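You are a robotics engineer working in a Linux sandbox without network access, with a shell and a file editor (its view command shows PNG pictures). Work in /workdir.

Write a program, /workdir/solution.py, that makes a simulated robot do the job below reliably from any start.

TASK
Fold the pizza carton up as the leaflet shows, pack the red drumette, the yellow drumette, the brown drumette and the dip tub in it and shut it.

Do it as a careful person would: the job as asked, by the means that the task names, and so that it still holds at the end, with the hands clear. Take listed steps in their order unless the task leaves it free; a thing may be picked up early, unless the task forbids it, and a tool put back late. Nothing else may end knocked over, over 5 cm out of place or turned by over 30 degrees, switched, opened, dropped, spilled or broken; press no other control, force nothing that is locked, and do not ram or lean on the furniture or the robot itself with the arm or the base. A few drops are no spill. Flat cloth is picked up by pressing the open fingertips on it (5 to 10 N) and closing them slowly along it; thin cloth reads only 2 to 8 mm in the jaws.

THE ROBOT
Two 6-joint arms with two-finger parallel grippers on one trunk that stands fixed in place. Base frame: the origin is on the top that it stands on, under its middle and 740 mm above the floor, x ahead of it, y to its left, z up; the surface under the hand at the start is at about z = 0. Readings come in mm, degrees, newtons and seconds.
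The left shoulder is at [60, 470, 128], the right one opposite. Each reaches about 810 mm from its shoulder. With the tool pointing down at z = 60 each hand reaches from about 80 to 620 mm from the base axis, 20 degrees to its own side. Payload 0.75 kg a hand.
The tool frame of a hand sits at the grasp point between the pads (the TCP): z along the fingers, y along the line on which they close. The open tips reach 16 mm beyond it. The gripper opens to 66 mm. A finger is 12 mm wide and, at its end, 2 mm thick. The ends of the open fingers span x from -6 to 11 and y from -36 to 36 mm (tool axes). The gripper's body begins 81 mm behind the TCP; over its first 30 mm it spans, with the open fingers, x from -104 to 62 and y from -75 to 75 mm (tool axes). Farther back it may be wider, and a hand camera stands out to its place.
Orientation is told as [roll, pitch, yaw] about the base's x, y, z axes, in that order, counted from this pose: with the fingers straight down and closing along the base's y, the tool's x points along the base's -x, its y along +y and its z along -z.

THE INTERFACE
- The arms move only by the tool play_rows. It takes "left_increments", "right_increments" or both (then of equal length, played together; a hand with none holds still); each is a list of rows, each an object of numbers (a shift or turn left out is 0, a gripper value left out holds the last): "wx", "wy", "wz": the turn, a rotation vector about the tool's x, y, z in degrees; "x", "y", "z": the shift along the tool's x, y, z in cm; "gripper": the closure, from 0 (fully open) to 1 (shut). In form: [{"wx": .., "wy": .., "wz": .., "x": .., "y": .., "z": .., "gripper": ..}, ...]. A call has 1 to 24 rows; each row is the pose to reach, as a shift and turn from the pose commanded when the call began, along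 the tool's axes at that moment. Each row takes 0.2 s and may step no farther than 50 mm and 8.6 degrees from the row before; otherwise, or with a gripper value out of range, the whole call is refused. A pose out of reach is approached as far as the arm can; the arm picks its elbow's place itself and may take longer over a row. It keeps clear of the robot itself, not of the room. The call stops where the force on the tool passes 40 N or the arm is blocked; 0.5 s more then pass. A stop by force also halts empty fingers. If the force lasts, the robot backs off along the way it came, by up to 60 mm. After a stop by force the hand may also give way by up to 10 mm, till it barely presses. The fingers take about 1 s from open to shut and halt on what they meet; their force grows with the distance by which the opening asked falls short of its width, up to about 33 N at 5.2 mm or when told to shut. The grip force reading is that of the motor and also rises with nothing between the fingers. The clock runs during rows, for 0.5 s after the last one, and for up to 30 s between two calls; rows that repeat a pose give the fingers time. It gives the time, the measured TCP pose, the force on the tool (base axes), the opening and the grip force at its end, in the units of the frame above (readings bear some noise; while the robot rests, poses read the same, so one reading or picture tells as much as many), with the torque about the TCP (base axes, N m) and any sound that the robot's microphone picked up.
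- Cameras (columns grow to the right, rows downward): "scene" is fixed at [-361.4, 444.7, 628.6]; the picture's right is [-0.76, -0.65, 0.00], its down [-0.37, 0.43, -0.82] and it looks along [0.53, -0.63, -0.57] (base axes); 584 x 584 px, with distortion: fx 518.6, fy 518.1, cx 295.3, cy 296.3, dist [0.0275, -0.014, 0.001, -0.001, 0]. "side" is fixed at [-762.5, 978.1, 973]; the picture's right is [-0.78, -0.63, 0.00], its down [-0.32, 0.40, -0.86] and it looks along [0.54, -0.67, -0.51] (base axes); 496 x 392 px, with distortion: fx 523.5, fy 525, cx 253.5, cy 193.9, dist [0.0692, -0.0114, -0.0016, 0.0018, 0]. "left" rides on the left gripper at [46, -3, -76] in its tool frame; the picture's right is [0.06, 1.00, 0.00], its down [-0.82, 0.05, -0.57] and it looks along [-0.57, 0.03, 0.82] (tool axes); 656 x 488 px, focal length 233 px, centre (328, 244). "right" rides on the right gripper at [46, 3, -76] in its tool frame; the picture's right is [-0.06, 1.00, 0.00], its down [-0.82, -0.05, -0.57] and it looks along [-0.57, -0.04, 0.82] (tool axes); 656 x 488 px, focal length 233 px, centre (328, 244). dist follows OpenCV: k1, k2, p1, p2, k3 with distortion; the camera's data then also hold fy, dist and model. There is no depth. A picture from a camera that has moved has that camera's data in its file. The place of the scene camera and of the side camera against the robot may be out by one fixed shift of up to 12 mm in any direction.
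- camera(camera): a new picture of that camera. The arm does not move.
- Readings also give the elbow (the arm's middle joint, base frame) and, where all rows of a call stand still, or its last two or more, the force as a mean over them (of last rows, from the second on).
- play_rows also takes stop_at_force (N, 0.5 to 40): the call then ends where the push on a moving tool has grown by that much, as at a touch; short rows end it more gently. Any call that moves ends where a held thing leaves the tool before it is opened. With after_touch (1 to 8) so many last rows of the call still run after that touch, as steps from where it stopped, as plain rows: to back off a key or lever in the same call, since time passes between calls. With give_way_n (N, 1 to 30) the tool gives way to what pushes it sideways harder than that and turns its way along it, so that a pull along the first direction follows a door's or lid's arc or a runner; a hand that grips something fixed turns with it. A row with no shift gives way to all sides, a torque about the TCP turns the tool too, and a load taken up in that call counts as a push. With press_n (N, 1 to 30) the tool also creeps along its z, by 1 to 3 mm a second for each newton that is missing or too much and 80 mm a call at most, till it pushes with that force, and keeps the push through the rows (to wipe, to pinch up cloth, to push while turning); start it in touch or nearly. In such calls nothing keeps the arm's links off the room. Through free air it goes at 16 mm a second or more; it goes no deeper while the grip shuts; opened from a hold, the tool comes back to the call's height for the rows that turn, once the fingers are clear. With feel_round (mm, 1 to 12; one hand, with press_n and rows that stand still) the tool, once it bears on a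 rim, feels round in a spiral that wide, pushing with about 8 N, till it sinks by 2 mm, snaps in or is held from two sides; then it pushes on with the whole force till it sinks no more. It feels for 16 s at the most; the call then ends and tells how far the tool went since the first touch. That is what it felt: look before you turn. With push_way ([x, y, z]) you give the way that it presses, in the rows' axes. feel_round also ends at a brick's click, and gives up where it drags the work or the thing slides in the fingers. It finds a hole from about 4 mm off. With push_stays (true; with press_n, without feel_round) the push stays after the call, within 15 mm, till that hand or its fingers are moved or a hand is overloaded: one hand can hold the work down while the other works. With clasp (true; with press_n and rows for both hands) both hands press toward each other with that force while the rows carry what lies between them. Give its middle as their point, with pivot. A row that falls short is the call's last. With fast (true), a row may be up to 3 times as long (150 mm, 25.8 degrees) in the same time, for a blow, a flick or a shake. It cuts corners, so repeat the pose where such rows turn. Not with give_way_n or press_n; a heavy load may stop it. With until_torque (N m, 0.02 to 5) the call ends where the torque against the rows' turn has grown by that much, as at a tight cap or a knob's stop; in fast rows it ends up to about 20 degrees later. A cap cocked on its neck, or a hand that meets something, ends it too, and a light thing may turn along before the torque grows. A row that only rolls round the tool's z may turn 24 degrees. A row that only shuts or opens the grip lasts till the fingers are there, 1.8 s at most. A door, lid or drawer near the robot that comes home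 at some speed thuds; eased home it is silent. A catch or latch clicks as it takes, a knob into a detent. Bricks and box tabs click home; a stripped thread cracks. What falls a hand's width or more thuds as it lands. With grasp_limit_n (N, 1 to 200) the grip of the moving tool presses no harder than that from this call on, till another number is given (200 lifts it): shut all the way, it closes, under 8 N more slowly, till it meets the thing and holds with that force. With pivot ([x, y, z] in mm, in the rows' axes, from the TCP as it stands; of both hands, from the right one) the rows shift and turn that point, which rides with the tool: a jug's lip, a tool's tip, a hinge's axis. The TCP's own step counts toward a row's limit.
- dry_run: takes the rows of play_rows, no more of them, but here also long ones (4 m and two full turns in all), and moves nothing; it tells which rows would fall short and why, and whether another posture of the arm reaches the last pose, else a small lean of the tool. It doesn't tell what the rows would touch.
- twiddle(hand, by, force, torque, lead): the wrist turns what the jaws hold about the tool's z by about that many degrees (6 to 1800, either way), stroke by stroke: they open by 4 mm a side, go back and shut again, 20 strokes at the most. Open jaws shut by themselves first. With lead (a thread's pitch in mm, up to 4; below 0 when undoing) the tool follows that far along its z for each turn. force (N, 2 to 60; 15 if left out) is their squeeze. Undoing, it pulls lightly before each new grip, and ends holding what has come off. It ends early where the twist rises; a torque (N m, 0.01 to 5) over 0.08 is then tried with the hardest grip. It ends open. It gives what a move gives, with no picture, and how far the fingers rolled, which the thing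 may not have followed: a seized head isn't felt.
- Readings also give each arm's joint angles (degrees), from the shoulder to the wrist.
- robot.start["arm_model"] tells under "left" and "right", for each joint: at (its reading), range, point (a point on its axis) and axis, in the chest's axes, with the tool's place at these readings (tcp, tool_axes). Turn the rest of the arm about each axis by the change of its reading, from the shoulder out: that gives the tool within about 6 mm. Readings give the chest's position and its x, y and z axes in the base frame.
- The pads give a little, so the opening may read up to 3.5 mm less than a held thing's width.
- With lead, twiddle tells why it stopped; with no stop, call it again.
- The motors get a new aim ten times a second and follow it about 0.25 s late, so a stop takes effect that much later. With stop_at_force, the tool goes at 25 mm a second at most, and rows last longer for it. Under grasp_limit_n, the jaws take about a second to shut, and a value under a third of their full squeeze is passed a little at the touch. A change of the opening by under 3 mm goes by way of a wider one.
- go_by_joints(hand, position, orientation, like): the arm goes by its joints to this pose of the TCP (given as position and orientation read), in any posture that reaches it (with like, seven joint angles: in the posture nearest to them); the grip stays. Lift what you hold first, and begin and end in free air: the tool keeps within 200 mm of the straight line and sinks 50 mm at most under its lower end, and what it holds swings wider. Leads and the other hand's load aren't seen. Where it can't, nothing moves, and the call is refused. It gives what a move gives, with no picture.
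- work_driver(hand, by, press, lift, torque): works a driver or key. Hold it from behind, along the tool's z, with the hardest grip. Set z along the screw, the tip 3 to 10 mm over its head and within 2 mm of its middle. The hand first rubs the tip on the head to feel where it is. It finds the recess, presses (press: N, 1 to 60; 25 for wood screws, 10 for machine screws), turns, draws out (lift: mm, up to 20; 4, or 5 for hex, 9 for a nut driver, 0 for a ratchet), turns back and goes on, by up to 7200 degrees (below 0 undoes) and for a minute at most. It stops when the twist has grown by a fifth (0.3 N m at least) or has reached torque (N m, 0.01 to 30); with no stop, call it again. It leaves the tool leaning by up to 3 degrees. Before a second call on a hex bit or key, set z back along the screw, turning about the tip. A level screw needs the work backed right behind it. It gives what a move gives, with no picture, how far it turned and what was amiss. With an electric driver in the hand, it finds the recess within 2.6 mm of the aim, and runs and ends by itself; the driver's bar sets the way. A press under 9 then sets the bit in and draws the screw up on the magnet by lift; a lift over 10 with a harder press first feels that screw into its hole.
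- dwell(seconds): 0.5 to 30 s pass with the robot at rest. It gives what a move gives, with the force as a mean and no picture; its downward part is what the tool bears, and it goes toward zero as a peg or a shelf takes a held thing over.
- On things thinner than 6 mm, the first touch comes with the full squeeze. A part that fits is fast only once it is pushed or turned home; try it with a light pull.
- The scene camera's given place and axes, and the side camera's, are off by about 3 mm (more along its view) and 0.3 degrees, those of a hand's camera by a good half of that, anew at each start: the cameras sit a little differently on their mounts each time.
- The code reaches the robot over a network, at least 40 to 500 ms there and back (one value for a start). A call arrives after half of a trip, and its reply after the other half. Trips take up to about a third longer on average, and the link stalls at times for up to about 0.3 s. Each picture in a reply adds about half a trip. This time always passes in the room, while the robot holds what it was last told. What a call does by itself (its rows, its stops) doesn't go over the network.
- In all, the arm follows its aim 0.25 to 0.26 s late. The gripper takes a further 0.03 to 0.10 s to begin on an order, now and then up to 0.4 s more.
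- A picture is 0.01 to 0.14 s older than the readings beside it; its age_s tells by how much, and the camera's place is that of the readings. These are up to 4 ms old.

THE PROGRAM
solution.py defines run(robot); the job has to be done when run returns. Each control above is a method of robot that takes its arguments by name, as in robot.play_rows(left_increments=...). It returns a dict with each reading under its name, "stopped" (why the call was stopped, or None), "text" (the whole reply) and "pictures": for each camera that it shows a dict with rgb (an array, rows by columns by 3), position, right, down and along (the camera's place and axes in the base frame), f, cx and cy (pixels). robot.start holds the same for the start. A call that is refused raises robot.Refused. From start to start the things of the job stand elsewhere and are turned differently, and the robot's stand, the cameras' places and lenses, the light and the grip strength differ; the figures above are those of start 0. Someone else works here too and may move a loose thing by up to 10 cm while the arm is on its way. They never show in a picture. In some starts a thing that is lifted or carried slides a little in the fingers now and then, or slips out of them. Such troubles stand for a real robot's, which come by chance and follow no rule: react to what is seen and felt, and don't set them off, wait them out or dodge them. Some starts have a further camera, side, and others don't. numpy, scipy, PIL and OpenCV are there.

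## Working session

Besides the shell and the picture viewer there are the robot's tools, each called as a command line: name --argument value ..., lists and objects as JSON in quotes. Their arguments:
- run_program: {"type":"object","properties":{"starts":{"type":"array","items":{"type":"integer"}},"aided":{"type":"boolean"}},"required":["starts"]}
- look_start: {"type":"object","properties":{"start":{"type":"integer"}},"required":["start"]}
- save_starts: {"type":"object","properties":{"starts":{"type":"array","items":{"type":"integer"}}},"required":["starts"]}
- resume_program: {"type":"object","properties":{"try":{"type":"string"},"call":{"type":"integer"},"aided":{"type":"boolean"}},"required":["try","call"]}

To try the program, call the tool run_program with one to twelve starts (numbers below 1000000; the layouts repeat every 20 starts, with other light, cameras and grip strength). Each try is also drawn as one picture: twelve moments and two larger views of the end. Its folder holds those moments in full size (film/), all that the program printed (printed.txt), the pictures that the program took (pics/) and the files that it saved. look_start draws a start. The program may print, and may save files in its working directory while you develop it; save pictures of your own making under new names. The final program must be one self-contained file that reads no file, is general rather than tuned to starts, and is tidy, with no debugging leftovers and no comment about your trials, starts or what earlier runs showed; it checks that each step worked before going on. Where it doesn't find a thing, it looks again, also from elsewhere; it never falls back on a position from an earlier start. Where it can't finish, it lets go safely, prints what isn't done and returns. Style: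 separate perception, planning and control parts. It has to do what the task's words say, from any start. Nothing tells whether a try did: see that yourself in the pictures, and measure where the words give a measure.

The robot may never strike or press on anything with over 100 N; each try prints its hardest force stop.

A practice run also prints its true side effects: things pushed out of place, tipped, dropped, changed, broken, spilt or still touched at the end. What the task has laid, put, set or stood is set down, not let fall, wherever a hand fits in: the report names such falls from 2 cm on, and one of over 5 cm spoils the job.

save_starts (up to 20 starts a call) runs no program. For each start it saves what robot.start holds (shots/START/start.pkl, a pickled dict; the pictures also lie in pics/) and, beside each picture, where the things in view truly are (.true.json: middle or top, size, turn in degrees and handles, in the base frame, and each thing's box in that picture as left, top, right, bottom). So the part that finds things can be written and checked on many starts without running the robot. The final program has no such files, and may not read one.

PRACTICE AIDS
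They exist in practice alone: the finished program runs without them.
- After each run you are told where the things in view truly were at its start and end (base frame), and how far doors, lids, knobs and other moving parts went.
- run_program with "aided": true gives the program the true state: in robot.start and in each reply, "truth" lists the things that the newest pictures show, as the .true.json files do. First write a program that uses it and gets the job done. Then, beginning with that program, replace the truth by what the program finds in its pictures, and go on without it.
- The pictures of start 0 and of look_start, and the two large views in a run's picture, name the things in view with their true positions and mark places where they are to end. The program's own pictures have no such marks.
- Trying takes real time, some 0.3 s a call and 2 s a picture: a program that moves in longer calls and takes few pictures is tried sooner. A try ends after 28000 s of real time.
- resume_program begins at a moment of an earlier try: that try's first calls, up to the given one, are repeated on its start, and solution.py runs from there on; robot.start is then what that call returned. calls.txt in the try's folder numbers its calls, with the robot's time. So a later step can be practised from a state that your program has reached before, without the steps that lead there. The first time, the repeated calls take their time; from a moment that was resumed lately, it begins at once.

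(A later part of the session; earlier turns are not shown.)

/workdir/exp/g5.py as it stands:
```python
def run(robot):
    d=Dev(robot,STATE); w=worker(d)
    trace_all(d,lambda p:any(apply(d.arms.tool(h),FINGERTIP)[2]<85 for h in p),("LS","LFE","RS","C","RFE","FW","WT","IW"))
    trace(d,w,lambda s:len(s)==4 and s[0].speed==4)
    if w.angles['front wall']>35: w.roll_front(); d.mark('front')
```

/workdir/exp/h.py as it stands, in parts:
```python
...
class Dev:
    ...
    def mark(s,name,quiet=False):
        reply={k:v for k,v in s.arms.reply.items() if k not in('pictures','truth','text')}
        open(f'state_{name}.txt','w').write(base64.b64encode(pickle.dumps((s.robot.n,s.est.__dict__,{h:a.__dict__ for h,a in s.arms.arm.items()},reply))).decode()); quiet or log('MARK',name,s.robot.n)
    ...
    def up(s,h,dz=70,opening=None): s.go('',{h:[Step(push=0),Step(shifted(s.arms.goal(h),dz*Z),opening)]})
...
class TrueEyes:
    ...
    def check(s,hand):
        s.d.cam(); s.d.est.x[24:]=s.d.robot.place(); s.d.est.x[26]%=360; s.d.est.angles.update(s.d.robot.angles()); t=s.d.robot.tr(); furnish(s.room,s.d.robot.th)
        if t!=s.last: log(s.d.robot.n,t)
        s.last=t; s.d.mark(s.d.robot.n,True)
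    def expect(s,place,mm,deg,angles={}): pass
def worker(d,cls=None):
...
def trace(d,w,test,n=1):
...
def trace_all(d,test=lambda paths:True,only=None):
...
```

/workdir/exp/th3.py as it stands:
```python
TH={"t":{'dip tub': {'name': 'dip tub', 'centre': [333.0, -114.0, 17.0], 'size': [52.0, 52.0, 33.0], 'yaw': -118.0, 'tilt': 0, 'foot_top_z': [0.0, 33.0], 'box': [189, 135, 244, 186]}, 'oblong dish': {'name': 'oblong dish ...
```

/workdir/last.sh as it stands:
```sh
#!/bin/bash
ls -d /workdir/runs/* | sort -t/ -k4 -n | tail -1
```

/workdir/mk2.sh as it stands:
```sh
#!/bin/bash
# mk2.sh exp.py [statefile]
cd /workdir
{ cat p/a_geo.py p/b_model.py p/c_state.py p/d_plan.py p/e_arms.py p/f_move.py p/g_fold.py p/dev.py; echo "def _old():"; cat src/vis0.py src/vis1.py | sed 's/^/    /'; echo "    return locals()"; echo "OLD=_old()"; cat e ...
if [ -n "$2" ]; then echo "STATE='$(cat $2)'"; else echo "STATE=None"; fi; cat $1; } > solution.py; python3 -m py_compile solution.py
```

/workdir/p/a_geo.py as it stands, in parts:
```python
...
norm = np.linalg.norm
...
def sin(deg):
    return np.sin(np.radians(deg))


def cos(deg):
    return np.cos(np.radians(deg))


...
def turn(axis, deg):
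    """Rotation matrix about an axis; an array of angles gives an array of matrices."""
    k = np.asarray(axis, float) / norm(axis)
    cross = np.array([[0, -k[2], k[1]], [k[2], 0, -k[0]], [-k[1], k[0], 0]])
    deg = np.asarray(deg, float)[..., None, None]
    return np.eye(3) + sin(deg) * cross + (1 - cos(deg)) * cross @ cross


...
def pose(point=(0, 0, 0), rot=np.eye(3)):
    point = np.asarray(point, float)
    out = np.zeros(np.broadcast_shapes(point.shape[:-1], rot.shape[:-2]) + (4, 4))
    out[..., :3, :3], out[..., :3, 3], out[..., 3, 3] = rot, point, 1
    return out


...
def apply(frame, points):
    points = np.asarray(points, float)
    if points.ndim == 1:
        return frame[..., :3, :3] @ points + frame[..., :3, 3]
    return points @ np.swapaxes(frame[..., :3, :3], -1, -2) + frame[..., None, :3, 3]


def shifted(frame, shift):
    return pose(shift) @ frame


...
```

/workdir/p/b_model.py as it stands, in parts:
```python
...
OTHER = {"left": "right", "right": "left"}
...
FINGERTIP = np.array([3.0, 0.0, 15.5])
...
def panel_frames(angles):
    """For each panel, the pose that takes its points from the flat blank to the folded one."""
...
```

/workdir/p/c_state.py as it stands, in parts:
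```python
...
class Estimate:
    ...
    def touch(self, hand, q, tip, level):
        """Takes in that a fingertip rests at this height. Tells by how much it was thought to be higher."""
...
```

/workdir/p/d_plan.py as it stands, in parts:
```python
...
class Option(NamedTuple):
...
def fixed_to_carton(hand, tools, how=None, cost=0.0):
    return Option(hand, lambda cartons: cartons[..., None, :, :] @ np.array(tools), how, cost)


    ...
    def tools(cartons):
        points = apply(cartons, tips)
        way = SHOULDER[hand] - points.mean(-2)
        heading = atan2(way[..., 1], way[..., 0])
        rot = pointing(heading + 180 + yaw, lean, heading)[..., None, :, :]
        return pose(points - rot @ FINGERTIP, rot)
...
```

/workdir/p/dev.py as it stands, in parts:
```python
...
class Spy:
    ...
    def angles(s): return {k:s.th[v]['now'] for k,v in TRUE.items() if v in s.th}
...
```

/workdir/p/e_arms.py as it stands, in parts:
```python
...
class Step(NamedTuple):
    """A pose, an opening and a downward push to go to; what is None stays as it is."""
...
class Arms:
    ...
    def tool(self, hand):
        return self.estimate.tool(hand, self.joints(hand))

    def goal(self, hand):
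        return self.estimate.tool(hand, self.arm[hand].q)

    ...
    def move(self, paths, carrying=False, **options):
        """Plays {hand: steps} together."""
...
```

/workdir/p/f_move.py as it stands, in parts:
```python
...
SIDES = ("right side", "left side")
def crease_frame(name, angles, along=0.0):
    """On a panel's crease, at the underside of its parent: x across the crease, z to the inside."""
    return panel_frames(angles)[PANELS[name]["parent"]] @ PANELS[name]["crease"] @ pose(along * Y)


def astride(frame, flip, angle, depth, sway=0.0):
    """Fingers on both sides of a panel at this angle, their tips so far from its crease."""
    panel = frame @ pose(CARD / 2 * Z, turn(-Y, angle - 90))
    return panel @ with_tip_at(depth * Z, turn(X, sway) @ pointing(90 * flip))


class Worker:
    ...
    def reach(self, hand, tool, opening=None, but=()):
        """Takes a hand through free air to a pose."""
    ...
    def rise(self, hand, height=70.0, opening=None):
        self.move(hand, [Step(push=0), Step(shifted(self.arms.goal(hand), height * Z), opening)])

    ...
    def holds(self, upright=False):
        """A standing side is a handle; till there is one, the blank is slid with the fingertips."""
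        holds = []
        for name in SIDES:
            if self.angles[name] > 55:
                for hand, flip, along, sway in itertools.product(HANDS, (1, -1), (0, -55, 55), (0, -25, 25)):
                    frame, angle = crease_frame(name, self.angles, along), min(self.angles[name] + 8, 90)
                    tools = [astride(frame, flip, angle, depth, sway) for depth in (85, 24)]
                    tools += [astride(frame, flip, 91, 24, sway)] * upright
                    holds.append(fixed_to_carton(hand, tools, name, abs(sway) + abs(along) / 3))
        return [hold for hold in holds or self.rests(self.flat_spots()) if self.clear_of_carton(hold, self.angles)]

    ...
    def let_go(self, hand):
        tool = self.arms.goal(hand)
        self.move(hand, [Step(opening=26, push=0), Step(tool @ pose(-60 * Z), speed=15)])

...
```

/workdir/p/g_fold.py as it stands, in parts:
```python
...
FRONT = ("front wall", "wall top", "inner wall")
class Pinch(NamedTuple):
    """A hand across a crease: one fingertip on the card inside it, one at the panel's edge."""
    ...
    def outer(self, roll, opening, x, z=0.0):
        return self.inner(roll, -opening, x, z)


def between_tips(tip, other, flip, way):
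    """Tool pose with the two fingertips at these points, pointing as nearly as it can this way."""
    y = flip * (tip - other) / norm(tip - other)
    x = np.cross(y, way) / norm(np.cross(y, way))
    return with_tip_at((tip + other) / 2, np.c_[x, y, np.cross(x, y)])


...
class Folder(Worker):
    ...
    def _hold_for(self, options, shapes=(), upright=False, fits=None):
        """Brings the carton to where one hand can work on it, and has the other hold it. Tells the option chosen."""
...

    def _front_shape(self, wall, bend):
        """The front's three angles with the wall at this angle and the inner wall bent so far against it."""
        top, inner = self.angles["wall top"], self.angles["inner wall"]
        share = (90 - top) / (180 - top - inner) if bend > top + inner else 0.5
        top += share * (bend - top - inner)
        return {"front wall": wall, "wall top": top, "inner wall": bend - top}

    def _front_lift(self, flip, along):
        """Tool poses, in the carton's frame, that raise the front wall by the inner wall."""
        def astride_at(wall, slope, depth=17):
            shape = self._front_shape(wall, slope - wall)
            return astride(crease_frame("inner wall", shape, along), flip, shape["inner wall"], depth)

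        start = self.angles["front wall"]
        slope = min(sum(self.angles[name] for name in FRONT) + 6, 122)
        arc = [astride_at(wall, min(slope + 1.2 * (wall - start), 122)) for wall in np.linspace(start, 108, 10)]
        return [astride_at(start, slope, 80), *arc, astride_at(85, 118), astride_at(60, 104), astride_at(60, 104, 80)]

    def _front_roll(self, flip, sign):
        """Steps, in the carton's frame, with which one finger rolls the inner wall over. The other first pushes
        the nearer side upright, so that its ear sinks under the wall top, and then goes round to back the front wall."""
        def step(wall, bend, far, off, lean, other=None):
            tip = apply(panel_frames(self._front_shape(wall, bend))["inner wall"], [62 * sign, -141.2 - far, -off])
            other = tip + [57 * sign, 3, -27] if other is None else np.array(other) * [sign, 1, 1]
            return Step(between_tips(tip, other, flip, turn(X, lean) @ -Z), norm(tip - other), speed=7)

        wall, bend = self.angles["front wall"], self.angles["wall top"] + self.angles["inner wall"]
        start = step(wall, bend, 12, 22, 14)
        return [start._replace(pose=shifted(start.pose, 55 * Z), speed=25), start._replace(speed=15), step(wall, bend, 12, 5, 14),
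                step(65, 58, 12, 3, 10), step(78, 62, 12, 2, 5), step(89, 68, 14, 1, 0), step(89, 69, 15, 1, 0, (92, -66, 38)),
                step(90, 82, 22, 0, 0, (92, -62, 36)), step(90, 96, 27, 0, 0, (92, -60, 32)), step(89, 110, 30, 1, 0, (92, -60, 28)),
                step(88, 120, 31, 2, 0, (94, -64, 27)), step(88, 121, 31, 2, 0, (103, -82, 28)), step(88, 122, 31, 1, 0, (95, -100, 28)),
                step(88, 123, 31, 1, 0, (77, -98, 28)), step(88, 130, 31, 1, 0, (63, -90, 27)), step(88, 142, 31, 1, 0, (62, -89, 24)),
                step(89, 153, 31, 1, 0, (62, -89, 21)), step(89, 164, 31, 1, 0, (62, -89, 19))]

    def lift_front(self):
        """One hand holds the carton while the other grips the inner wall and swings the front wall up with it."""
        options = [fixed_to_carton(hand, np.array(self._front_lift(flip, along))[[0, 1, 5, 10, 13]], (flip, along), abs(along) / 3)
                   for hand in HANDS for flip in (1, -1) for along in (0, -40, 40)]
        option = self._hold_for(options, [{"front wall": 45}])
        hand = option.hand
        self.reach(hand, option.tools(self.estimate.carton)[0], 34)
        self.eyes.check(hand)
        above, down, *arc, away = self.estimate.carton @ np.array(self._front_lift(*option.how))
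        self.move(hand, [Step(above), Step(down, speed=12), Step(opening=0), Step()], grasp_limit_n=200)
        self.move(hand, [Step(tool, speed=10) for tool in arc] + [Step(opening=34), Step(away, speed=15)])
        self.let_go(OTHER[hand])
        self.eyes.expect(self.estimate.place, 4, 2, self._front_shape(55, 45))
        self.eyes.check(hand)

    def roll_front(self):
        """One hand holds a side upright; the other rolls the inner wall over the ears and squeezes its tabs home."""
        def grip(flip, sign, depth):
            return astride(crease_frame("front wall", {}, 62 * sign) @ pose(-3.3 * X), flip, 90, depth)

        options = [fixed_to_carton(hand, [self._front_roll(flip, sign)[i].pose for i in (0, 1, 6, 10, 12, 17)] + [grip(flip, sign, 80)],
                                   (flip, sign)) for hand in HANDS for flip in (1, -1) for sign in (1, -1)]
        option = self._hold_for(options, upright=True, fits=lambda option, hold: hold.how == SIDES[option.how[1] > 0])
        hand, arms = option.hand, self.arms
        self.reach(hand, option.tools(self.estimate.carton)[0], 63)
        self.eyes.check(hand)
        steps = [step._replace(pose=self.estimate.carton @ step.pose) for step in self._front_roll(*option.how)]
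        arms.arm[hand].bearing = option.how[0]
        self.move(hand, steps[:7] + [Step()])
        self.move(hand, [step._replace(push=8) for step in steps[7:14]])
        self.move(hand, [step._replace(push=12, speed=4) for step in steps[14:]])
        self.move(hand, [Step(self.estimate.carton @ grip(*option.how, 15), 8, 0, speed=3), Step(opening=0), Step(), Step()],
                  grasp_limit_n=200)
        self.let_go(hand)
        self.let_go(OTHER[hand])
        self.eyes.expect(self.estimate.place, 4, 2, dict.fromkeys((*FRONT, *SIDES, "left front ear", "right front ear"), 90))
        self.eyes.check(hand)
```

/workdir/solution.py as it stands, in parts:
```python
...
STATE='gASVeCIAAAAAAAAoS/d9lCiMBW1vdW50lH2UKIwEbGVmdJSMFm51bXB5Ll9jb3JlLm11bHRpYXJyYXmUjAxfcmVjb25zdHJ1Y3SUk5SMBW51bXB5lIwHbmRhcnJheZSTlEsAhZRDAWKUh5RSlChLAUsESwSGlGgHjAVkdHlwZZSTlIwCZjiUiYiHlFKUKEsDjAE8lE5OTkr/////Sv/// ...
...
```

resume_program --try "051_start3" --call 247 --aided true

```text
start 3: the program ran to its end; ended at 512 s after 22 calls; force stops 0; side effects: none; picture: runs/059_start3/film.png
truly, at the start (base frame, mm): pizza carton middle [135.0, -239.0, 2.0], turned 179.0 degrees; red drumette middle [171.0, 93.0, 18.0], turned 101.0 degrees; pizza carton inside top [135.0, -241.0, 3.0], turned 179.0 degrees; yellow drumette middle [231.0, 108.0, 19.0], turned -77.0 degrees; brown drumette middle [290.0, 124.0, 18.0], turned 109.0 degrees; dip tub middle [333.0, -114.0, 17.0], turned -118.0 degrees; oblong dish middle [231.0, 108.0, 6.0], turned 105.0 degrees; pizza carton left front ear middle [252.0, -128.0, 2.0], turned to -0.0 degrees (shut 90.0, open 0.0); pizza carton inner wall middle [137.0, -74.0, 2.0], turned to 0.0 degrees (shut 90.0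, open 0.0); pizza carton wall top middle [136.0, -101.0, 2.0], turned to -0.0 degrees (shut 90.0, open 0.0); pizza carton front wall middle [136.0, -129.0, 2.0], turned to -0.0 degrees (shut 90.0, open 0.0); pizza carton left side middle [251.0, -240.0, 2.0], turned to 0.0 degrees (shut 90.0, open 0.0); leaflet middle [551.0, -169.0, 133.0], turned -110.0 degrees; pizza carton left back ear middle [249.0, -351.0, 2.0], turned to 0.0 degrees (shut 90.0, open 0.0); pizza carton right front ear middle [21.0, -126.0, 2.0], turned to -0.0 degrees (shut 90.0, open 0.0); pizza carton back wall middle [134.0, -350.0, 2.0], turned to -0.0 degrees (shut 90.0, open 0.0)
truly, at the end (base frame, mm): pizza carton middle [234.0, -153.0, 2.0], turned 141.0 degrees; red drumette middle [171.0, 93.0, 18.0], turned 101.0 degrees; pizza carton inside top [233.0, -154.0, 3.0], turned 141.0 degrees; yellow drumette middle [231.0, 108.0, 19.0], turned -77.0 degrees; brown drumette middle [290.0, 124.0, 18.0], turned 109.0 degrees; dip tub middle [400.0, -143.0, 17.0], turned -119.0 degrees; pizza carton left front ear middle [349.0, -127.0, 33.0], turned to 71.7 degrees (shut 90.0, open 0.0); pizza carton inner wall middle [297.0, -75.0, 58.0], turned to 70.4 degrees (shut 90.0, open 0.0); pizza carton wall top middle [309.0, -60.0, 41.0], turned to 25.6 degrees (shut 90.0, open 0.0); pizza carton front wall middle [298.0, -73.0, 20.0], turned to 49.2 degrees (shut 90.0, open 0.0); pizza carton right side middle [156.0, -90.0, 24.0], turned to 69.9 degrees (shut 90.0, open 0.0); pizza carton left side middle [311.0, -215.0, 24.0], turned to 71.0 degrees (shut 90.0, open 0.0); pizza carton right front ear middle [234.0, -36.0, 34.0], turned to 75.0 degrees (shut 90.0, open 0.0); pizza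 carton right back ear middle [87.0, -176.0, 24.0], turned to -0.3 degrees (shut 90.0, open 0.0); pizza carton back wall middle [164.0, -239.0, 2.0], turned to -0.0 degrees (shut 90.0, open 0.0); pizza carton left back ear middle [242.0, -301.0, 24.0], turned to -0.3 degrees (shut 90.0, open 0.0)
truly, parts that move: pizza carton left front ear turns from 90 (shut) to 0 (open) degrees: -0 at the start, -0 to 90 on the way, 71.7 at the end; pizza carton inner wall turns from 90 (shut) to 0 (open) degrees: 0 at the start, 0 to 123.2 on the way, 70.4 at the end; pizza carton wall top turns from 90 (shut) to 0 (open) degrees: -0 at the start, -0 to 56.7 on the way, 25.6 at the end; pizza carton front wall turns from 90 (shut) to 0 (open) degrees: -0 at the start, -0 to 90.6 on the way, 49.2 at the end; pizza carton left side turns from 90 (shut) to 0 (open) degrees: 0 at the start, 0 to 89.3 on the way, 71 at the end; pizza carton left back ear turns from 90 (shut) to 0 (open) degrees: 0 at the start, -0.3 to 0 on the way, -0.3 at the end; pizza carton right front ear turns from 90 (shut) to 0 (open) degrees: -0 at the start, -0 to 90 on the way, 75 at the end; pizza carton back wall turns from 90 (shut) to 0 (open) degrees: -0 at the start, -0.1 to 0.1 on the way, -0 at the end
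```

```bash
cd /workdir && tail -n +6 $(./last.sh)/log.txt
```

```text
257 C[231 -150 2] y142 LS65 RS90 LFE68 RFE87 FW44 WT13 IW37
258 R[-80 -70 52] e[-3 -1 2] F[-2 -1 3] o40.1 g1 p0 | C[229_-151 LS89 RS91 LFE89 RFE89 FW78 WT23 IW57
259 R[-70 -73 29] e[-0 3 -5] F[1 8 3] o47.1 g0 p8 | C[229_-151 LS86 RS91 LFE89 RFE89 FW85 WT34 IW96
260 R[-63 -71 25] e[-1 2 -7] F[-1 2 5] o35.3 g1 p12 | C[230_-151 LS86 RS90 LFE89 RFE89 FW87 WT34 IW101
261 R[-63 -71 21] e[-1 3 -6] F[-1 -6 3] o30.0 g2 p12 | C[229_-151 LS85 RS91 LFE90 RFE90 FW89 WT34 IW110
263 R[-63 -74 19] e[-1 2 -4] F[-2 -7 4] o25.8 g4 p12 | C[230_-150 LS86 RS91 LFE90 RFE90 FW90 WT34 IW117
265 R[-63 -76 17] e[-1 3 -3] F[-1 -5 3] o20.8 g4 p12 | C[229_-150 LS87 RS91 LFE90 RFE90 FW90 WT36 IW123
266 R[-62 -83 16] e[0 -0 -1] F[-1 -7 -2] o7.9 g28 p0 | C[230_-150 LS88 RS91 LFE90 RFE90 FW91 WT57 IW122
267 R[-61 -83 75] e[1 0 -2] F[-0 1 -3] o25.7 g0 p0 | C[231_-150 LS71 RS90 LFE72 RFE88 FW50 WT26 IW71
269 C[234 -153 2] y141 LS71 RS70 LFE72 RFE75 FW49 WT26 IW70
MARK front 269
```

```bash
cd /workdir && python3 - <<'E'
s=open('p/g_fold.py').read()
a=s.index('step(89, 68, 14, 1, 0)'); b=s.index('    def lift_front')
s=s[:a]+'''step(89, 68, 12, 1, 0), step(89, 69, 12, 1, 0, (92, -66, 38)),
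                step(90, 85, 13, 0, 0, (92, -64, 38)), step(90, 100, 15, 0, 0, (92, -62, 35)), step(90, 112, 18, 1, 0, (92, -62, 32)),
                step(90, 122, 21, 2, 0, (94, -64, 30)), step(90, 123, 22, 2, 0, (103, -82, 30)), step(90, 124, 22, 1, 0, (95, -100, 30)),
                step(90, 126, 23, 1, 0, (77, -99, 30)), step(90, 138, 27, 1, 0, (63, -92, 28)), step(90, 148, 31, 1, 0, (62, -90, 24)),
                step(90, 157, 35, 1, 0, (62, -89, 19)), step(90, 166, 38, 1, 0, (62, -89, 14))]

'''+s[b:]
s=s.replace("grip(*option.how, 15)","grip(*option.how, 10)")
s=s.replace("[step._replace(push=8) for step in steps[7:14]]","[step._replace(push=8) for step in steps[7:11]])\n        self.move(hand, [step._replace(push=8) for step in steps[11:14]]")
open('p/g_fold.py','w').write(s)
E
sed -i 's/len(s)==4 and s\[0\].speed==4/len(s)==4 and s[1].pose is not None/' exp/g5.py; ./mk2.sh exp/g5.py runs/051*/state_lift.txt
```

```text
(no output)
```

resume_program --try "051_start3" --call 247 --aided true

```text
start 3: the program ran to its end; ended at 520 s after 29 calls; force stops 0; side effects: none; picture: runs/060_start3/film.png
truly, at the start (base frame, mm): pizza carton middle [135.0, -239.0, 2.0], turned 179.0 degrees; red drumette middle [171.0, 93.0, 18.0], turned 101.0 degrees; pizza carton inside top [135.0, -241.0, 3.0], turned 179.0 degrees; yellow drumette middle [231.0, 108.0, 19.0], turned -77.0 degrees; brown drumette middle [290.0, 124.0, 18.0], turned 109.0 degrees; dip tub middle [333.0, -114.0, 17.0], turned -118.0 degrees; oblong dish middle [231.0, 108.0, 6.0], turned 105.0 degrees; pizza carton left front ear middle [252.0, -128.0, 2.0], turned to -0.0 degrees (shut 90.0, open 0.0); pizza carton inner wall middle [137.0, -74.0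, 2.0], turned to 0.0 degrees (shut 90.0, open 0.0); pizza carton wall top middle [136.0, -101.0, 2.0], turned to -0.0 degrees (shut 90.0, open 0.0); pizza carton front wall middle [136.0, -129.0, 2.0], turned to -0.0 degrees (shut 90.0, open 0.0); pizza carton left side middle [251.0, -240.0, 2.0], turned to 0.0 degrees (shut 90.0, open 0.0); leaflet middle [551.0, -169.0, 133.0], turned -110.0 degrees; pizza carton left back ear middle [249.0, -351.0, 2.0], turned to 0.0 degrees (shut 90.0, open 0.0); pizza carton right front ear middle [21.0, -126.0, 2.0], turned to -0.0 degrees (shut 90.0, open 0.0); pizza carton back wall middle [134.0, -350.0, 2.0], turned to -0.0 degrees (shut 90.0, open 0.0)
truly, at the end (base frame, mm): pizza carton middle [234.0, -153.0, 2.0], turned 141.0 degrees; red drumette middle [171.0, 93.0, 18.0], turned 101.0 degrees; pizza carton inside top [233.0, -154.0, 3.0], turned 141.0 degrees; yellow drumette middle [231.0, 108.0, 19.0], turned -77.0 degrees; brown drumette middle [290.0, 124.0, 18.0], turned 109.0 degrees; dip tub middle [396.0, -144.0, 17.0], turned -116.0 degrees; pizza carton left front ear middle [349.0, -128.0, 33.0], turned to 72.1 degrees (shut 90.0, open 0.0); pizza carton inner wall middle [297.0, -76.0, 58.0], turned to 70.5 degrees (shut 90.0, open 0.0); pizza carton wall top middle [309.0, -61.0, 41.0], turned to 26.7 degrees (shut 90.0, open 0.0); pizza carton front wall middle [299.0, -74.0, 20.0], turned to 49.3 degrees (shut 90.0, open 0.0); pizza carton right side middle [157.0, -90.0, 24.0], turned to 69.9 degrees (shut 90.0, open 0.0); pizza carton left side middle [311.0, -216.0, 24.0], turned to 71.4 degrees (shut 90.0, open 0.0); pizza carton right front ear middle [235.0, -36.0, 34.0], turned to 75.0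 degrees (shut 90.0, open 0.0); pizza carton right back ear middle [87.0, -175.0, 24.0], turned to -0.3 degrees (shut 90.0, open 0.0); pizza carton back wall middle [164.0, -239.0, 2.0], turned to -0.0 degrees (shut 90.0, open 0.0); pizza carton left back ear middle [241.0, -301.0, 24.0], turned to -0.3 degrees (shut 90.0, open 0.0)
truly, parts that move: pizza carton left front ear turns from 90 (shut) to 0 (open) degrees: -0 at the start, -0 to 90.1 on the way, 72.1 at the end; pizza carton inner wall turns from 90 (shut) to 0 (open) degrees: 0 at the start, 0 to 123.6 on the way, 70.5 at the end; pizza carton wall top turns from 90 (shut) to 0 (open) degrees: -0 at the start, -0 to 57.2 on the way, 26.7 at the end; pizza carton front wall turns from 90 (shut) to 0 (open) degrees: -0 at the start, -0 to 90.6 on the way, 49.3 at the end; pizza carton left side turns from 90 (shut) to 0 (open) degrees: 0 at the start, 0 to 90.6 on the way, 71.4 at the end; pizza carton left back ear turns from 90 (shut) to 0 (open) degrees: 0 at the start, -0.3 to 0 on the way, -0.3 at the end; pizza carton right front ear turns from 90 (shut) to 0 (open) degrees: -0 at the start, -0 to 90 on the way, 75 at the end; pizza carton back wall turns from 90 (shut) to 0 (open) degrees: -0 at the start, -0 to 0.1 on the way, -0 at the end
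```

```bash
cd /workdir && tail -n +7 $(./last.sh)/log.txt
```

```text
256 L[95 -1 22] e[-1 -1 -3] F[-2 2 5] o1.7 g29 p0 | C[231_-150 LS65 RS76 LFE68 RFE75 FW46 WT13 IW37
257 L[92 -0 24] e[1 -0 -2] F[6 -5 4] o1.7 g29 p7 | C[229_-149 LS65 RS90 LFE68 RFE87 FW44 WT13 IW37
260 C[229 -149 2] y142 LS65 RS90 LFE68 RFE87 FW44 WT13 IW37
261 R[-82 -72 51] e[-4 -1 1] F[-4 -6 1] o40.0 g2 p0 | C[228_-150 LS88 RS91 LFE88 RFE89 FW74 WT24 IW63
262 R[-80 -67 49] e[-3 0 1] F[-2 2 1] o33.8 g1 p8 | C[228_-150 LS91 RS91 LFE89 RFE89 FW79 WT27 IW70
263 R[-80 -64 45] e[-3 0 1] F[-0 2 3] o36.0 g1 p8 | C[228_-150 LS89 RS91 LFE89 RFE89 FW79 WT29 IW74
264 R[-79 -62 39] e[-2 1 -2] F[-0 4 6] o35.5 g2 p8 | C[228_-150 LS89 RS91 LFE89 RFE89 FW82 WT35 IW86
265 R[-79 -61 35] e[-1 2 -2] F[1 5 5] o36.2 g1 p8 | C[228_-150 LS89 RS91 LFE89 RFE89 FW80 WT36 IW92
266 R[-69 -76 31] e[0 3 -5] F[-1 6 3] o43.2 g2 p8 | C[228_-150 LS89 RS91 LFE89 RFE89 FW81 WT34 IW97
267 R[-63 -73 24] e[-1 3 -7] F[1 -6 3] o32.3 g1 p12 | C[229_-150 LS89 RS91 LFE89 RFE89 FW86 WT34 IW106
269 R[-63 -72 18] e[-1 3 -7] F[0 -7 2] o28.5 g2 p12 | C[229_-150 LS87 RS91 LFE90 RFE90 FW89 WT34 IW115
270 R[-62 -73 13] e[-0 3 -6] F[-0 -3 1] o27.2 g1 p12 | C[228_-150 LS87 RS91 LFE90 RFE90 FW90 WT34 IW121
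272 R[-62 -75 10] e[-0 3 -4] F[-0 -5 5] o19.2 g2 p12 | C[228_-150 LS87 RS91 LFE90 RFE90 FW90 WT41 IW124
273 R[-61 -84 11] e[1 -0 -1] F[-0 6 0] o8.2 g30 p0 | C[230_-149 LS88 RS91 LFE90 RFE90 FW91 WT57 IW122
274 R[-61 -83 71] e[1 0 -1] F[-0 -2 -2] o25.9 g0 p0 | C[230_-150 LS72 RS90 LFE72 RFE87 FW50 WT27 IW71
276 C[234 -153 2] y141 LS71 RS70 LFE72 RFE75 FW49 WT27 IW70
MARK front 276
```

```bash
cd /workdir && python3 - <<'E'
s=open('p/g_fold.py').read()
a=s.index('    def _front_shape'); 
s=s[:a]+'''    def _front_lift(self, flip, along):
        """Tool poses, in the carton's frame, with which one finger gets under the front's edge and swings it up."""
        pinch = Pinch(crease_frame("front wall", {}, along), flip)

        def under(angle, off=0.0):
            slope = max(36.0, 0.8 * angle + 12)
            off += 14 * max(0.0, sin(slope - 6 - angle))
            return pinch.outer(slope - 90, 60, 86 * cos(angle) + off * sin(angle), max(4.0, 86 * sin(angle) - off * cos(angle)))

        ready = pinch.outer(-54, 60, 116, 4)
        return [shifted(ready, 50 * Z), ready, under(0), *map(under, range(10, 101, 10)), under(75), under(55), under(45, 22)]

    def lift_front(self):
        """One hand holds the carton and tips it for a moment, so that the other gets a finger under the front."""
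        options = [fixed_to_carton(hand, np.array(self._front_lift(flip, along))[[0, 1, 2, 6, 9, 12, 15]], (flip, along))
                   for hand in HANDS for flip in (1, -1) for along in (0, -18, 18)]
        option = self._hold_for(options, [{"front wall": 45}])
        hand, holder = option.hand, OTHER[option.hand]
        self.reach(hand, option.tools(self.estimate.carton)[0], 60)
        self.eyes.check(hand)
        above, ready, under, *arc = self.estimate.carton @ np.array(self._front_lift(*option.how))
        held = self.arms.goal(holder)
        self.arms.move({hand: [Step(above), Step(ready, speed=10)], holder: [Step(shifted(held, 32 * Z), push=0, speed=8)]})
        self.move(hand, [Step(under, speed=7), Step()])
        self.move(holder, [Step(held, speed=8), Step(push=7)])
        self.move(hand, [Step(tool, speed=10) for tool in arc])
        self.rise(hand, 50)
        self.let_go(holder)
        self.eyes.expect(self.estimate.place, 4, 2, {"front wall": 46})
        self.eyes.check(hand)

    @staticmethod
    def _front_roll(wall, flip, sign):
        """Steps, in the carton's frame, with which one finger rolls the inner wall over. The other first pushes
        the nearer side upright, so that its ear sinks under the wall top, and then goes round to back the front wall."""
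        def step(wall, bend, far, off, lean, other=None):
            top = min(0.6 * bend, 45 + bend / 4)
            shape = {"front wall": wall, "wall top": top, "inner wall": bend - top}
            tip = apply(panel_frames(shape)["inner wall"], [62 * sign, -141.2 - far, -off])
            other = tip + [57 * sign, 3, -27] if other is None else np.array(other) * [sign, 1, 1]
            return Step(between_tips(tip, other, flip, turn(X, lean) @ -Z), norm(tip - other), speed=7)

        start = step(wall, 0, 25, 30, 36)
        return [start._replace(pose=shifted(start.pose, 55 * Z), speed=25), start._replace(speed=15), step(wall, 0, 25, 9, 36),
                step(68, 5, 25, 5, 28), step(88, 15, 25, 4, 14), step(90, 42, 25, 3, 4), step(90, 64, 25, 1, 0),
                step(90, 66, 25, 1, 0, (92, -62, 38)), step(90, 85, 26, 0, 0, (92, -60, 37)), step(90, 103, 27, 0, 0, (92, -60, 34)),
                step(90, 120, 28, 2, 0, (94, -62, 30)), step(90, 122, 28, 2, 0, (103, -82, 30)), step(90, 123, 28, 1, 0, (95, -100, 30)),
                step(90, 125, 28, 1, 0, (77, -99, 30)), step(90, 138, 30, 1, 0, (63, -92, 28)), step(90, 148, 32, 1, 0, (62, -90, 24)),
                step(90, 157, 34, 1, 0, (62, -89, 20)), step(90, 166, 35, 1, 0, (62, -89, 17))]

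    def roll_front(self):
        """One hand holds a side upright; the other rolls the inner wall over the ears and squeezes its tabs home."""
        def grip(flip, sign, depth):
            return astride(crease_frame("front wall", {}, 62 * sign) @ pose(-3.3 * X), flip, 90, depth)

        wall = self.angles["front wall"]
        options = [fixed_to_carton(hand, [self._front_roll(wall, flip, sign)[i].pose for i in (0, 1, 4, 7, 10, 12, 17)]
                                   + [grip(flip, sign, 80)], (flip, sign)) for hand in HANDS for flip in (1, -1) for sign in (1, -1)]
        option = self._hold_for(options, upright=True, fits=lambda option, hold: hold.how == SIDES[option.how[1] > 0])
        hand, arms = option.hand, self.arms
        self.reach(hand, option.tools(self.estimate.carton)[0], 63)
        self.eyes.check(hand)
        steps = [step._replace(pose=self.estimate.carton @ step.pose) for step in self._front_roll(wall, *option.how)]
        arms.arm[hand].bearing = option.how[0]
        self.move(hand, steps[:8] + [Step()])
        self.move(hand, [step._replace(push=6) for step in steps[8:14]])
        self.move(hand, [step._replace(push=6, speed=4) for step in steps[14:]])
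        self.move(hand, [Step(self.estimate.carton @ grip(*option.how, 13), 8, 0, speed=3), Step(opening=0), Step(), Step()],
                  grasp_limit_n=200)
        self.let_go(hand)
        self.let_go(OTHER[hand])
        self.eyes.expect(self.estimate.place, 4, 2, dict.fromkeys((*FRONT, *SIDES, "left front ear", "right front ear"), 90))
        self.eyes.check(hand)
'''
open('p/g_fold.py','w').write(s)
E
cat > exp/g6.py <<'E'
def run(robot):
    d=Dev(robot,STATE); w=worker(d)
    trace_all(d,lambda p:any(apply(d.arms.tool(h),FINGERTIP)[2]<125 for h in p) and d.tracing,("LS","LFE","RS","t","RFE","FW","WT","IW"))
    d.tracing=False
    hf=w._hold_for
    def hold(*a,**k):
        d.tracing=False; r=hf(*a,**k); d.tracing=True; return r
    w._hold_for=hold
    trace(d,w,lambda s:len(s) in (13,9,6) or len(s)==4 and s[1].pose is not None,3)
    if w.angles['front wall']<35: w.lift_front(); d.mark('lift')
    if w.angles['front wall']>35: w.roll_front(); d.mark('front')
E
./mk2.sh exp/g6.py runs/045*/state_ears.txt
```

```text
(no output)
```

resume_program --try "045_start3" --call 162 --aided true

```text
start 3: the program crashed; ended at 455 s after 64 calls; force stops 0; side effects: wing box right side is still touched; picture: runs/061_start3/film.png
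truly, at the start (base frame, mm): pizza carton middle [135.0, -239.0, 2.0], turned 179.0 degrees; red drumette middle [171.0, 93.0, 18.0], turned 101.0 degrees; pizza carton inside top [135.0, -241.0, 3.0], turned 179.0 degrees; yellow drumette middle [231.0, 108.0, 19.0], turned -77.0 degrees; brown drumette middle [290.0, 124.0, 18.0], turned 109.0 degrees; dip tub middle [333.0, -114.0, 17.0], turned -118.0 degrees; oblong dish middle [231.0, 108.0, 6.0], turned 105.0 degrees; pizza carton left front ear middle [252.0, -128.0, 2.0], turned to -0.0 degrees (shut 90.0, open 0.0); pizza carton inner wall middle [137.0, -74.0, 2.0], turned to 0.0 degrees (shut 90.0, open 0.0); pizza carton wall top middle [136.0, -101.0, 2.0], turned to -0.0 degrees (shut 90.0, open 0.0); pizza carton front wall middle [136.0, -129.0, 2.0], turned to -0.0 degrees (shut 90.0, open 0.0); pizza carton left side middle [251.0, -240.0, 2.0], turned to 0.0 degrees (shut 90.0, open 0.0); leaflet middle [551.0, -169.0, 133.0], turned -110.0 degrees; pizza carton left back ear middle [249.0, -351.0, 2.0], turned to 0.0 degrees (shut 90.0, open 0.0); pizza carton right front ear middle [21.0, -126.0, 2.0], turned to -0.0 degrees (shut 90.0, open 0.0); pizza carton back wall middle [134.0, -350.0, 2.0], turned to -0.0 degrees (shut 90.0, open 0.0)
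truly, at the end (base frame, mm): pizza carton middle [196.0, -203.0, 2.0], turned 71.0 degrees; red drumette middle [171.0, 93.0, 18.0], turned 101.0 degrees; pizza carton inside top [195.0, -202.0, 3.0], turned 71.0 degrees; yellow drumette middle [231.0, 108.0, 19.0], turned -77.0 degrees; brown drumette middle [290.0, 124.0, 18.0], turned 109.0 degrees; dip tub middle [410.0, -199.0, 17.0], turned -18.0 degrees; pizza carton right back ear middle [121.0, -81.0, 25.0], turned to -0.3 degrees (shut 90.0, open 0.0); pizza carton left front ear middle [261.0, -305.0, 34.0], turned to 68.0 degrees (shut 90.0, open 0.0); pizza carton right side middle [226.0, -117.0, 26.0], turned to 91.6 degrees (shut 90.0, open 0.0); pizza carton wall top middle [320.0, -245.0, 28.0], turned to -1.4 degrees (shut 90.0, open 0.0); pizza carton front wall middle [298.0, -238.0, 14.0], turned to 31.3 degrees (shut 90.0, open 0.0); pizza carton inner wall middle [342.0, -253.0, 41.0], turned to -1.0 degrees (shut 90.0, open 0.0); pizza carton back wall middle [91.0, -167.0, 2.0], turned to 0.1 degrees (shut 90.0, open 0.0); pizza carton left side middle [164.0, -298.0, 24.0], turned to 67.7 degrees (shut 90.0, open 0.0); pizza carton right front ear middle [296.0, -172.0, 25.0], turned to 87.8 degrees (shut 90.0, open 0.0); pizza carton right lid wing middle [23.0, -32.0, 2.0], turned to 0.4 degrees (shut 90.0, open 0.0)
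truly, parts that move: pizza carton left front ear turns from 90 (shut) to 0 (open) degrees: -0 at the start, -0 to 88.1 on the way, 68 at the end; pizza carton inner wall turns from 90 (shut) to 0 (open) degrees: 0 at the start, -1 to 6.6 on the way, -1 at the end; pizza carton wall top turns from 90 (shut) to 0 (open) degrees: -0 at the start, -1.5 to 7.9 on the way, -1.4 at the end; pizza carton front wall turns from 90 (shut) to 0 (open) degrees: -0 at the start, -0 to 83.7 on the way, 31.3 at the end; pizza carton left side turns from 90 (shut) to 0 (open) degrees: 0 at the start, 0 to 86.1 on the way, 67.7 at the end; pizza carton left back ear turns from 90 (shut) to 0 (open) degrees: 0 at the start, -0.3 to 0 on the way, -0.3 at the end; pizza carton right front ear turns from 90 (shut) to 0 (open) degrees: -0 at the start, -0 to 88.1 on the way, 87.8 at the end; pizza carton back wall turns from 90 (shut) to 0 (open) degrees: -0 at the start, -1.5 to 1.9 on the way, 0.1 at the end
Traceback (most recent call last):
  File "solution.py", line 1478, in run
    if w.angles['front wall']>35: w.roll_front(); d.mark('front')
                                  ~~~~~~~~~~~~^^
  File "solution.py", line 1177, in roll_front
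    self.let_go(OTHER[hand])
    ~~~~~~~~~~~^^^^^^^^^^^^^
  File "solution.py", line 910, in let_go
    self.move(hand, [Step(opening=26, push=0), Step(tool @ pose(-60 * Z), speed=15)])
    ~~~~~~~~~^^^^^^^^^^^^^^^^^^^^^^^^^^^^^^^^^^^^^^^^^^^^^^^^^^^^^^^^^^^^^^^^^^^^^^^^
  File "solution.py", line 1449, in move
    if not test(steps): return mv(h,steps,**k)
                               ~~^^^^^^^^^^^^^
  File "solution.py", line 813, in move
    self.arms.move({hand: steps}, **options)
    ~~~~~~~~~~~~~~^^^^^^^^^^^^^^^^^^^^^^^^^^
  File "solution.py", line 1458, in move
    r=mv(paths,**k)
  File "solution.py", line 702, in move
    raise Trouble(f"the {hand} hand can't reach")
<run_path>.Trouble: the left hand can't reach
```

```bash
cd /workdir && cat $(./last.sh)/log.txt
```

```text
163 C[183 -197 2] y201 LS67 RS70 LFE68 RFE75
plan [123 -227 61] right (1, -18) [97 55 25] 1.00
172 C[184 -213 2] y61 LS67 RS70 LFE68 RFE75
plan [124 -228 62] right (1, -18) [97 55 25] 1.00
180 C[128 -228 2] y62 LS67 RS70 LFE68 RFE75
plan stay right (1, -18) [97 55 25] 0.80
184 C[128 -228 2] y62 LS67 RS70 RFE75
188 R[-19 -186 79] e[-1 -1 1] F[0 -1 2] o59.8 g0 p0 | RS77 LFE68 RFE75
189 C[127 -230 2] y62 RS77 LFE68 RFE75
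190 R[-18 -186 29] e[-0 -1 1] F[0 -0 1] o59.8 g0 p0 L[98 56 58] e[-1 1 1] F[-4 -3 -2] o1.8 g29 p0 | t5 RS72 LFE68 RFE75
191 R[-18 -156 27] e[-0 -1 -1] F[2 -4 -3] o60.0 g0 p0 | t5 LS67 RS72 LFE68 RFE75 FW2
192 L[97 55 38] e[-2 1 13] F[7 4 19] o1.8 g29 p7 | LS67 RS78 LFE68 RFE75 FW4 WT2 IW2
193 R[-19 -145 65] e[-1 -2 -2] F[3 -6 -3] o59.9 g1 p0 | t5 LS67 RS81 LFE68 RFE75 FW18 WT8 IW7
194 R[-18 -106 89] e[-0 -2 -0] F[5 -6 -1] o59.8 g1 p0 | t3 LS66 RS79 LFE69 RFE78 FW50 WT8 IW7
195 R[-19 -58 88] e[-1 -1 -1] F[3 -3 0] o59.8 g0 p0 | LS64 RS77 LFE86 RFE88 FW84 WT7 IW6
196 R[-19 -111 87] e[-1 0 0] F[-2 3 -1] o60.0 g0 p0 | LS64 RS76 LFE70 RFE78 FW53 WT2 IW2
197 R[-18 -140 66] e[-0 1 0] F[-2 3 -0] o60.0 g0 p0 | LS64 RS76 LFE68 RFE75 FW42
198 R[-17 -141 114] e[1 -0 -2] F[1 -1 -2] o60.0 g0 p0 | RS76 LFE68 RFE75 FW42
199 L[112 55 83] e[1 0 -1] F[-1 -1 -3] o25.9 g0 p0 | LS64 RS66 LFE68 RFE75 FW42
200 C[123 -234 2] y60 LS64 RS66 LFE68 RFE75 FW42
MARK lift 200
plan [198 -204 70] right (1, -1) [98 55 25] 1.00
210 C[197 -204 2] y70 LS64 RS70 LFE68 RFE75 FW42
plan stay right (1, -1) [98 55 25] 1.00
212 C[197 -204 2] y70 RS70 RFE75 FW42
216 R[-92 -166 73] e[-1 -1 -0] F[-1 -1 2] o62.7 g0 p0 | RS91 LFE68 RFE87 FW40
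217 C[198 -204 2] y70 RS91 LFE68 RFE87 FW40
218 R[-91 -152 32] e[-0 -1 -1] F[2 -4 -3] o62.7 g0 p0 | LS64 RS92 LFE68 RFE88 FW27
219 R[-91 -69 63] e[-0 0 -1] F[2 -4 -0] o62.7 g0 p0 | LS64 RS92 LFE68 RFE88 FW31
220 R[-78 -61 53] e[-1 0 0] F[-4 -2 4] o41.7 g2 p0 | LS86 RS92 LFE79 RFE88 FW31
221 R[-82 -56 32] e[-3 2 -3] F[-2 1 -1] o35.1 g0 p6 | LS78 RS92 LFE68 RFE88 FW31
222 R[-73 -76 31] e[-3 1 -2] F[-2 2 -0] o45.8 g0 p6 | LS70 RS92 LFE68 RFE88 FW31
223 R[-64 -76 18] e[-1 1 -2] F[-0 -1 2] o25.0 g0 p6 | LS70 RS92 LFE82 RFE88 FW31
224 R[-64 -78 14] e[-2 1 -2] F[0 0 2] o20.1 g0 p6 | LS70 RS92 LFE83 RFE88 FW31
225 R[-62 -83 15] e[0 0 0] F[-4 3 0] o2.2 g29 p0 | LS70 RS92 LFE88 RFE88 FW31
226 R[-63 -83 73] e[-1 0 -1] F[1 0 -4] o25.7 g0 p0 | LS68 RS92 LFE68 RFE88 FW31
```

```bash
cd /workdir && python3 - <<'E'
s=open('p/g_fold.py').read()
s=s.replace('''        start = step(wall, 0, 25, 30, 36)
        return [start._replace(pose=shifted(start.pose, 55 * Z), speed=25), start._replace(speed=15), step(wall, 0, 25, 9, 36),
                step(68, 5, 25, 5, 28),''','''        touch = step(wall, 0, 28, 9, 38)
        return [touch._replace(pose=shifted(touch.pose, [0, -36, 45]), speed=25),
                touch._replace(pose=shifted(touch.pose, [0, -30, 0]), speed=15), touch, step(68, 5, 25, 5, 28),''')
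s=s.replace('''        self.move(holder, [Step(held, speed=8), Step(push=7)])
''','''        self.move(holder, [Step(shifted(held, 14 * Z), speed=8), Step(opening=10), Step(held, speed=8), Step(opening=0), Step(push=7)])
''').replace("shifted(held, 32 * Z)","shifted(held, 28 * Z)")
open('p/g_fold.py','w').write(s)
s=open('p/f_move.py').read()
s=s.replace("tools += [astride(frame, flip, 91, 24, sway)] * upright","tools += [astride(frame, flip, 91, depth, sway) for depth in (85, 24) if upright]")
open('p/f_move.py','w').write(s)
E
./mk2.sh exp/g6.py runs/061*/state_lift.txt
```

```text
(no output)
```

resume_program --try "061_start3" --call 200 --aided true

```text
start 3: the program crashed; ended at 452 s after 21 calls; force stops 1, the hardest at 40 N; side effects: wing box front is still touched; wing box inner is still touched; wing box right side is still touched; wing box left front ear is still touched; picture: runs/062_start3/film.png
truly, at the start (base frame, mm): pizza carton middle [135.0, -239.0, 2.0], turned 179.0 degrees; red drumette middle [171.0, 93.0, 18.0], turned 101.0 degrees; pizza carton inside top [135.0, -241.0, 3.0], turned 179.0 degrees; yellow drumette middle [231.0, 108.0, 19.0], turned -77.0 degrees; brown drumette middle [290.0, 124.0, 18.0], turned 109.0 degrees; dip tub middle [333.0, -114.0, 17.0], turned -118.0 degrees; oblong dish middle [231.0, 108.0, 6.0], turned 105.0 degrees; pizza carton left front ear middle [252.0, -128.0, 2.0], turned to -0.0 degrees (shut 90.0, open 0.0); pizza carton inner wall middle [137.0, -74.0, 2.0], turned to 0.0 degrees (shut 90.0, open 0.0); pizza carton wall top middle [136.0, -101.0, 2.0], turned to -0.0 degrees (shut 90.0, open 0.0); pizza carton front wall middle [136.0, -129.0, 2.0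], turned to -0.0 degrees (shut 90.0, open 0.0); pizza carton left side middle [251.0, -240.0, 2.0], turned to 0.0 degrees (shut 90.0, open 0.0); leaflet middle [551.0, -169.0, 133.0], turned -110.0 degrees; pizza carton left back ear middle [249.0, -351.0, 2.0], turned to 0.0 degrees (shut 90.0, open 0.0); pizza carton right front ear middle [21.0, -126.0, 2.0], turned to -0.0 degrees (shut 90.0, open 0.0); pizza carton back wall middle [134.0, -350.0, 2.0], turned to -0.0 degrees (shut 90.0, open 0.0)
truly, at the end (base frame, mm): pizza carton middle [214.0, -179.0, 2.0], turned 60.0 degrees; red drumette middle [171.0, 93.0, 18.0], turned 101.0 degrees; pizza carton inside top [213.0, -178.0, 3.0], turned 60.0 degrees; yellow drumette middle [231.0, 108.0, 19.0], turned -77.0 degrees; brown drumette middle [290.0, 124.0, 18.0], turned 109.0 degrees; dip tub middle [410.0, -199.0, 17.0], turned -18.0 degrees; pizza carton left front ear middle [253.0, -277.0, 30.0], turned to 92.0 degrees (shut 90.0, open 0.0); pizza carton right back ear middle [163.0, -46.0, 25.0], turned to -0.3 degrees (shut 90.0, open 0.0); pizza carton right side middle [259.0, -100.0, 26.0], turned to 92.0 degrees (shut 90.0, open 0.0); pizza carton inner wall middle [277.0, -215.0, 76.0], turned to 9.6 degrees (shut 90.0, open 0.0); pizza carton wall top middle [288.0, -221.0, 53.0], turned to 19.5 degrees (shut 90.0, open 0.0); pizza carton left side middle [167.0, -262.0, 25.0], turned to 81.6 degrees (shut 90.0, open 0.0); pizza carton front wall middle [289.0, -222.0, 26.0], turned to 90.6 degrees (shut 90.0, open 0.0); pizza carton back wall middle [118.0, -124.0, 2.0], turned to 0.1 degrees (shut 90.0, open 0.0); pizza carton right front ear middle [316.0, -166.0, 25.0], turned to 92.7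 degrees (shut 90.0, open 0.0); pizza carton right lid wing middle [75.0, 21.0, 2.0], turned to 0.8 degrees (shut 90.0, open 0.0)
truly, parts that move: pizza carton left front ear turns from 90 (shut) to 0 (open) degrees: -0 at the start, -0 to 94.4 on the way, 92 at the end; pizza carton inner wall turns from 90 (shut) to 0 (open) degrees: 0 at the start, 0 to 9.6 on the way, 9.6 at the end; pizza carton wall top turns from 90 (shut) to 0 (open) degrees: -0 at the start, -0.1 to 19.5 on the way, 19.5 at the end; pizza carton front wall turns from 90 (shut) to 0 (open) degrees: -0 at the start, -0 to 90.6 on the way, 90.6 at the end; pizza carton left side turns from 90 (shut) to 0 (open) degrees: 0 at the start, 0 to 81.6 on the way, 81.6 at the end; pizza carton left back ear turns from 90 (shut) to 0 (open) degrees: 0 at the start, -0.3 to 0 on the way, -0.3 at the end; pizza carton right front ear turns from 90 (shut) to 0 (open) degrees: -0 at the start, -0 to 92.7 on the way, 92.7 at the end; pizza carton back wall turns from 90 (shut) to 0 (open) degrees: -0 at the start, -4.2 to 2.5 on the way, 0.1 at the end
Traceback (most recent call last):
  File "solution.py", line 1478, in run
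    if w.angles['front wall']>35: w.roll_front(); d.mark('front')
                                  ~~~~~~~~~~~~^^
  File "solution.py", line 1171, in roll_front
    self.move(hand, steps[:8] + [Step()])
    ~~~~~~~~~^^^^^^^^^^^^^^^^^^^^^^^^^^^^
  File "solution.py", line 1451, in move
    r=d.go('',{h:steps[i:i+n]},**k)
  File "solution.py", line 1406, in go
    r=s.arms.move(paths,**k)
  File "solution.py", line 1458, in move
    r=mv(paths,**k)
  File "solution.py", line 708, in move
    self._play(aims, carrying, options)
    ~~~~~~~~~~^^^^^^^^^^^^^^^^^^^^^^^^^
  File "solution.py", line 728, in _play
    raise Trouble(stopped)
<run_path>.Trouble: stopped in row 7 (right hand): the force on the tool passed its limit at 40 N (the readings are from after the stop); the commanded pose is now the measured one
```

```bash
cd /workdir && cat $(./last.sh)/log.txt
```

```text
201 C[126 -228 2] y61 LS64 RS70 LFE68 RFE75 FW42
plan [216 -183 61] right (1, -1) [97 55 25] 1.00
209 C[217 -184 2] y61 LS64 RS70 LFE68 RFE75 FW42
plan stay right (1, -1) [97 55 25] 1.00
213 C[217 -184 2] y61 RS70 RFE75 FW42
217 R[-92 -190 81] e[-1 -1 -0] F[-0 -1 2] o63.0 g0 p0 | RS91 LFE68 RFE87 FW40
218 C[217 -185 2] y61 RS91 LFE68 RFE87 FW40
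219 R[-91 -154 35] e[-0 -1 -1] F[1 -4 -1] o63.0 g0 p0 | LS64 RS91 LFE68 RFE87 FW43
220 R[-90 -72 65] e[0 -4 1] F[2 -7 1] o63.0 g0 p0 | LS64 RS91 LFE94 RFE90 FW91 WT11 IW8
```

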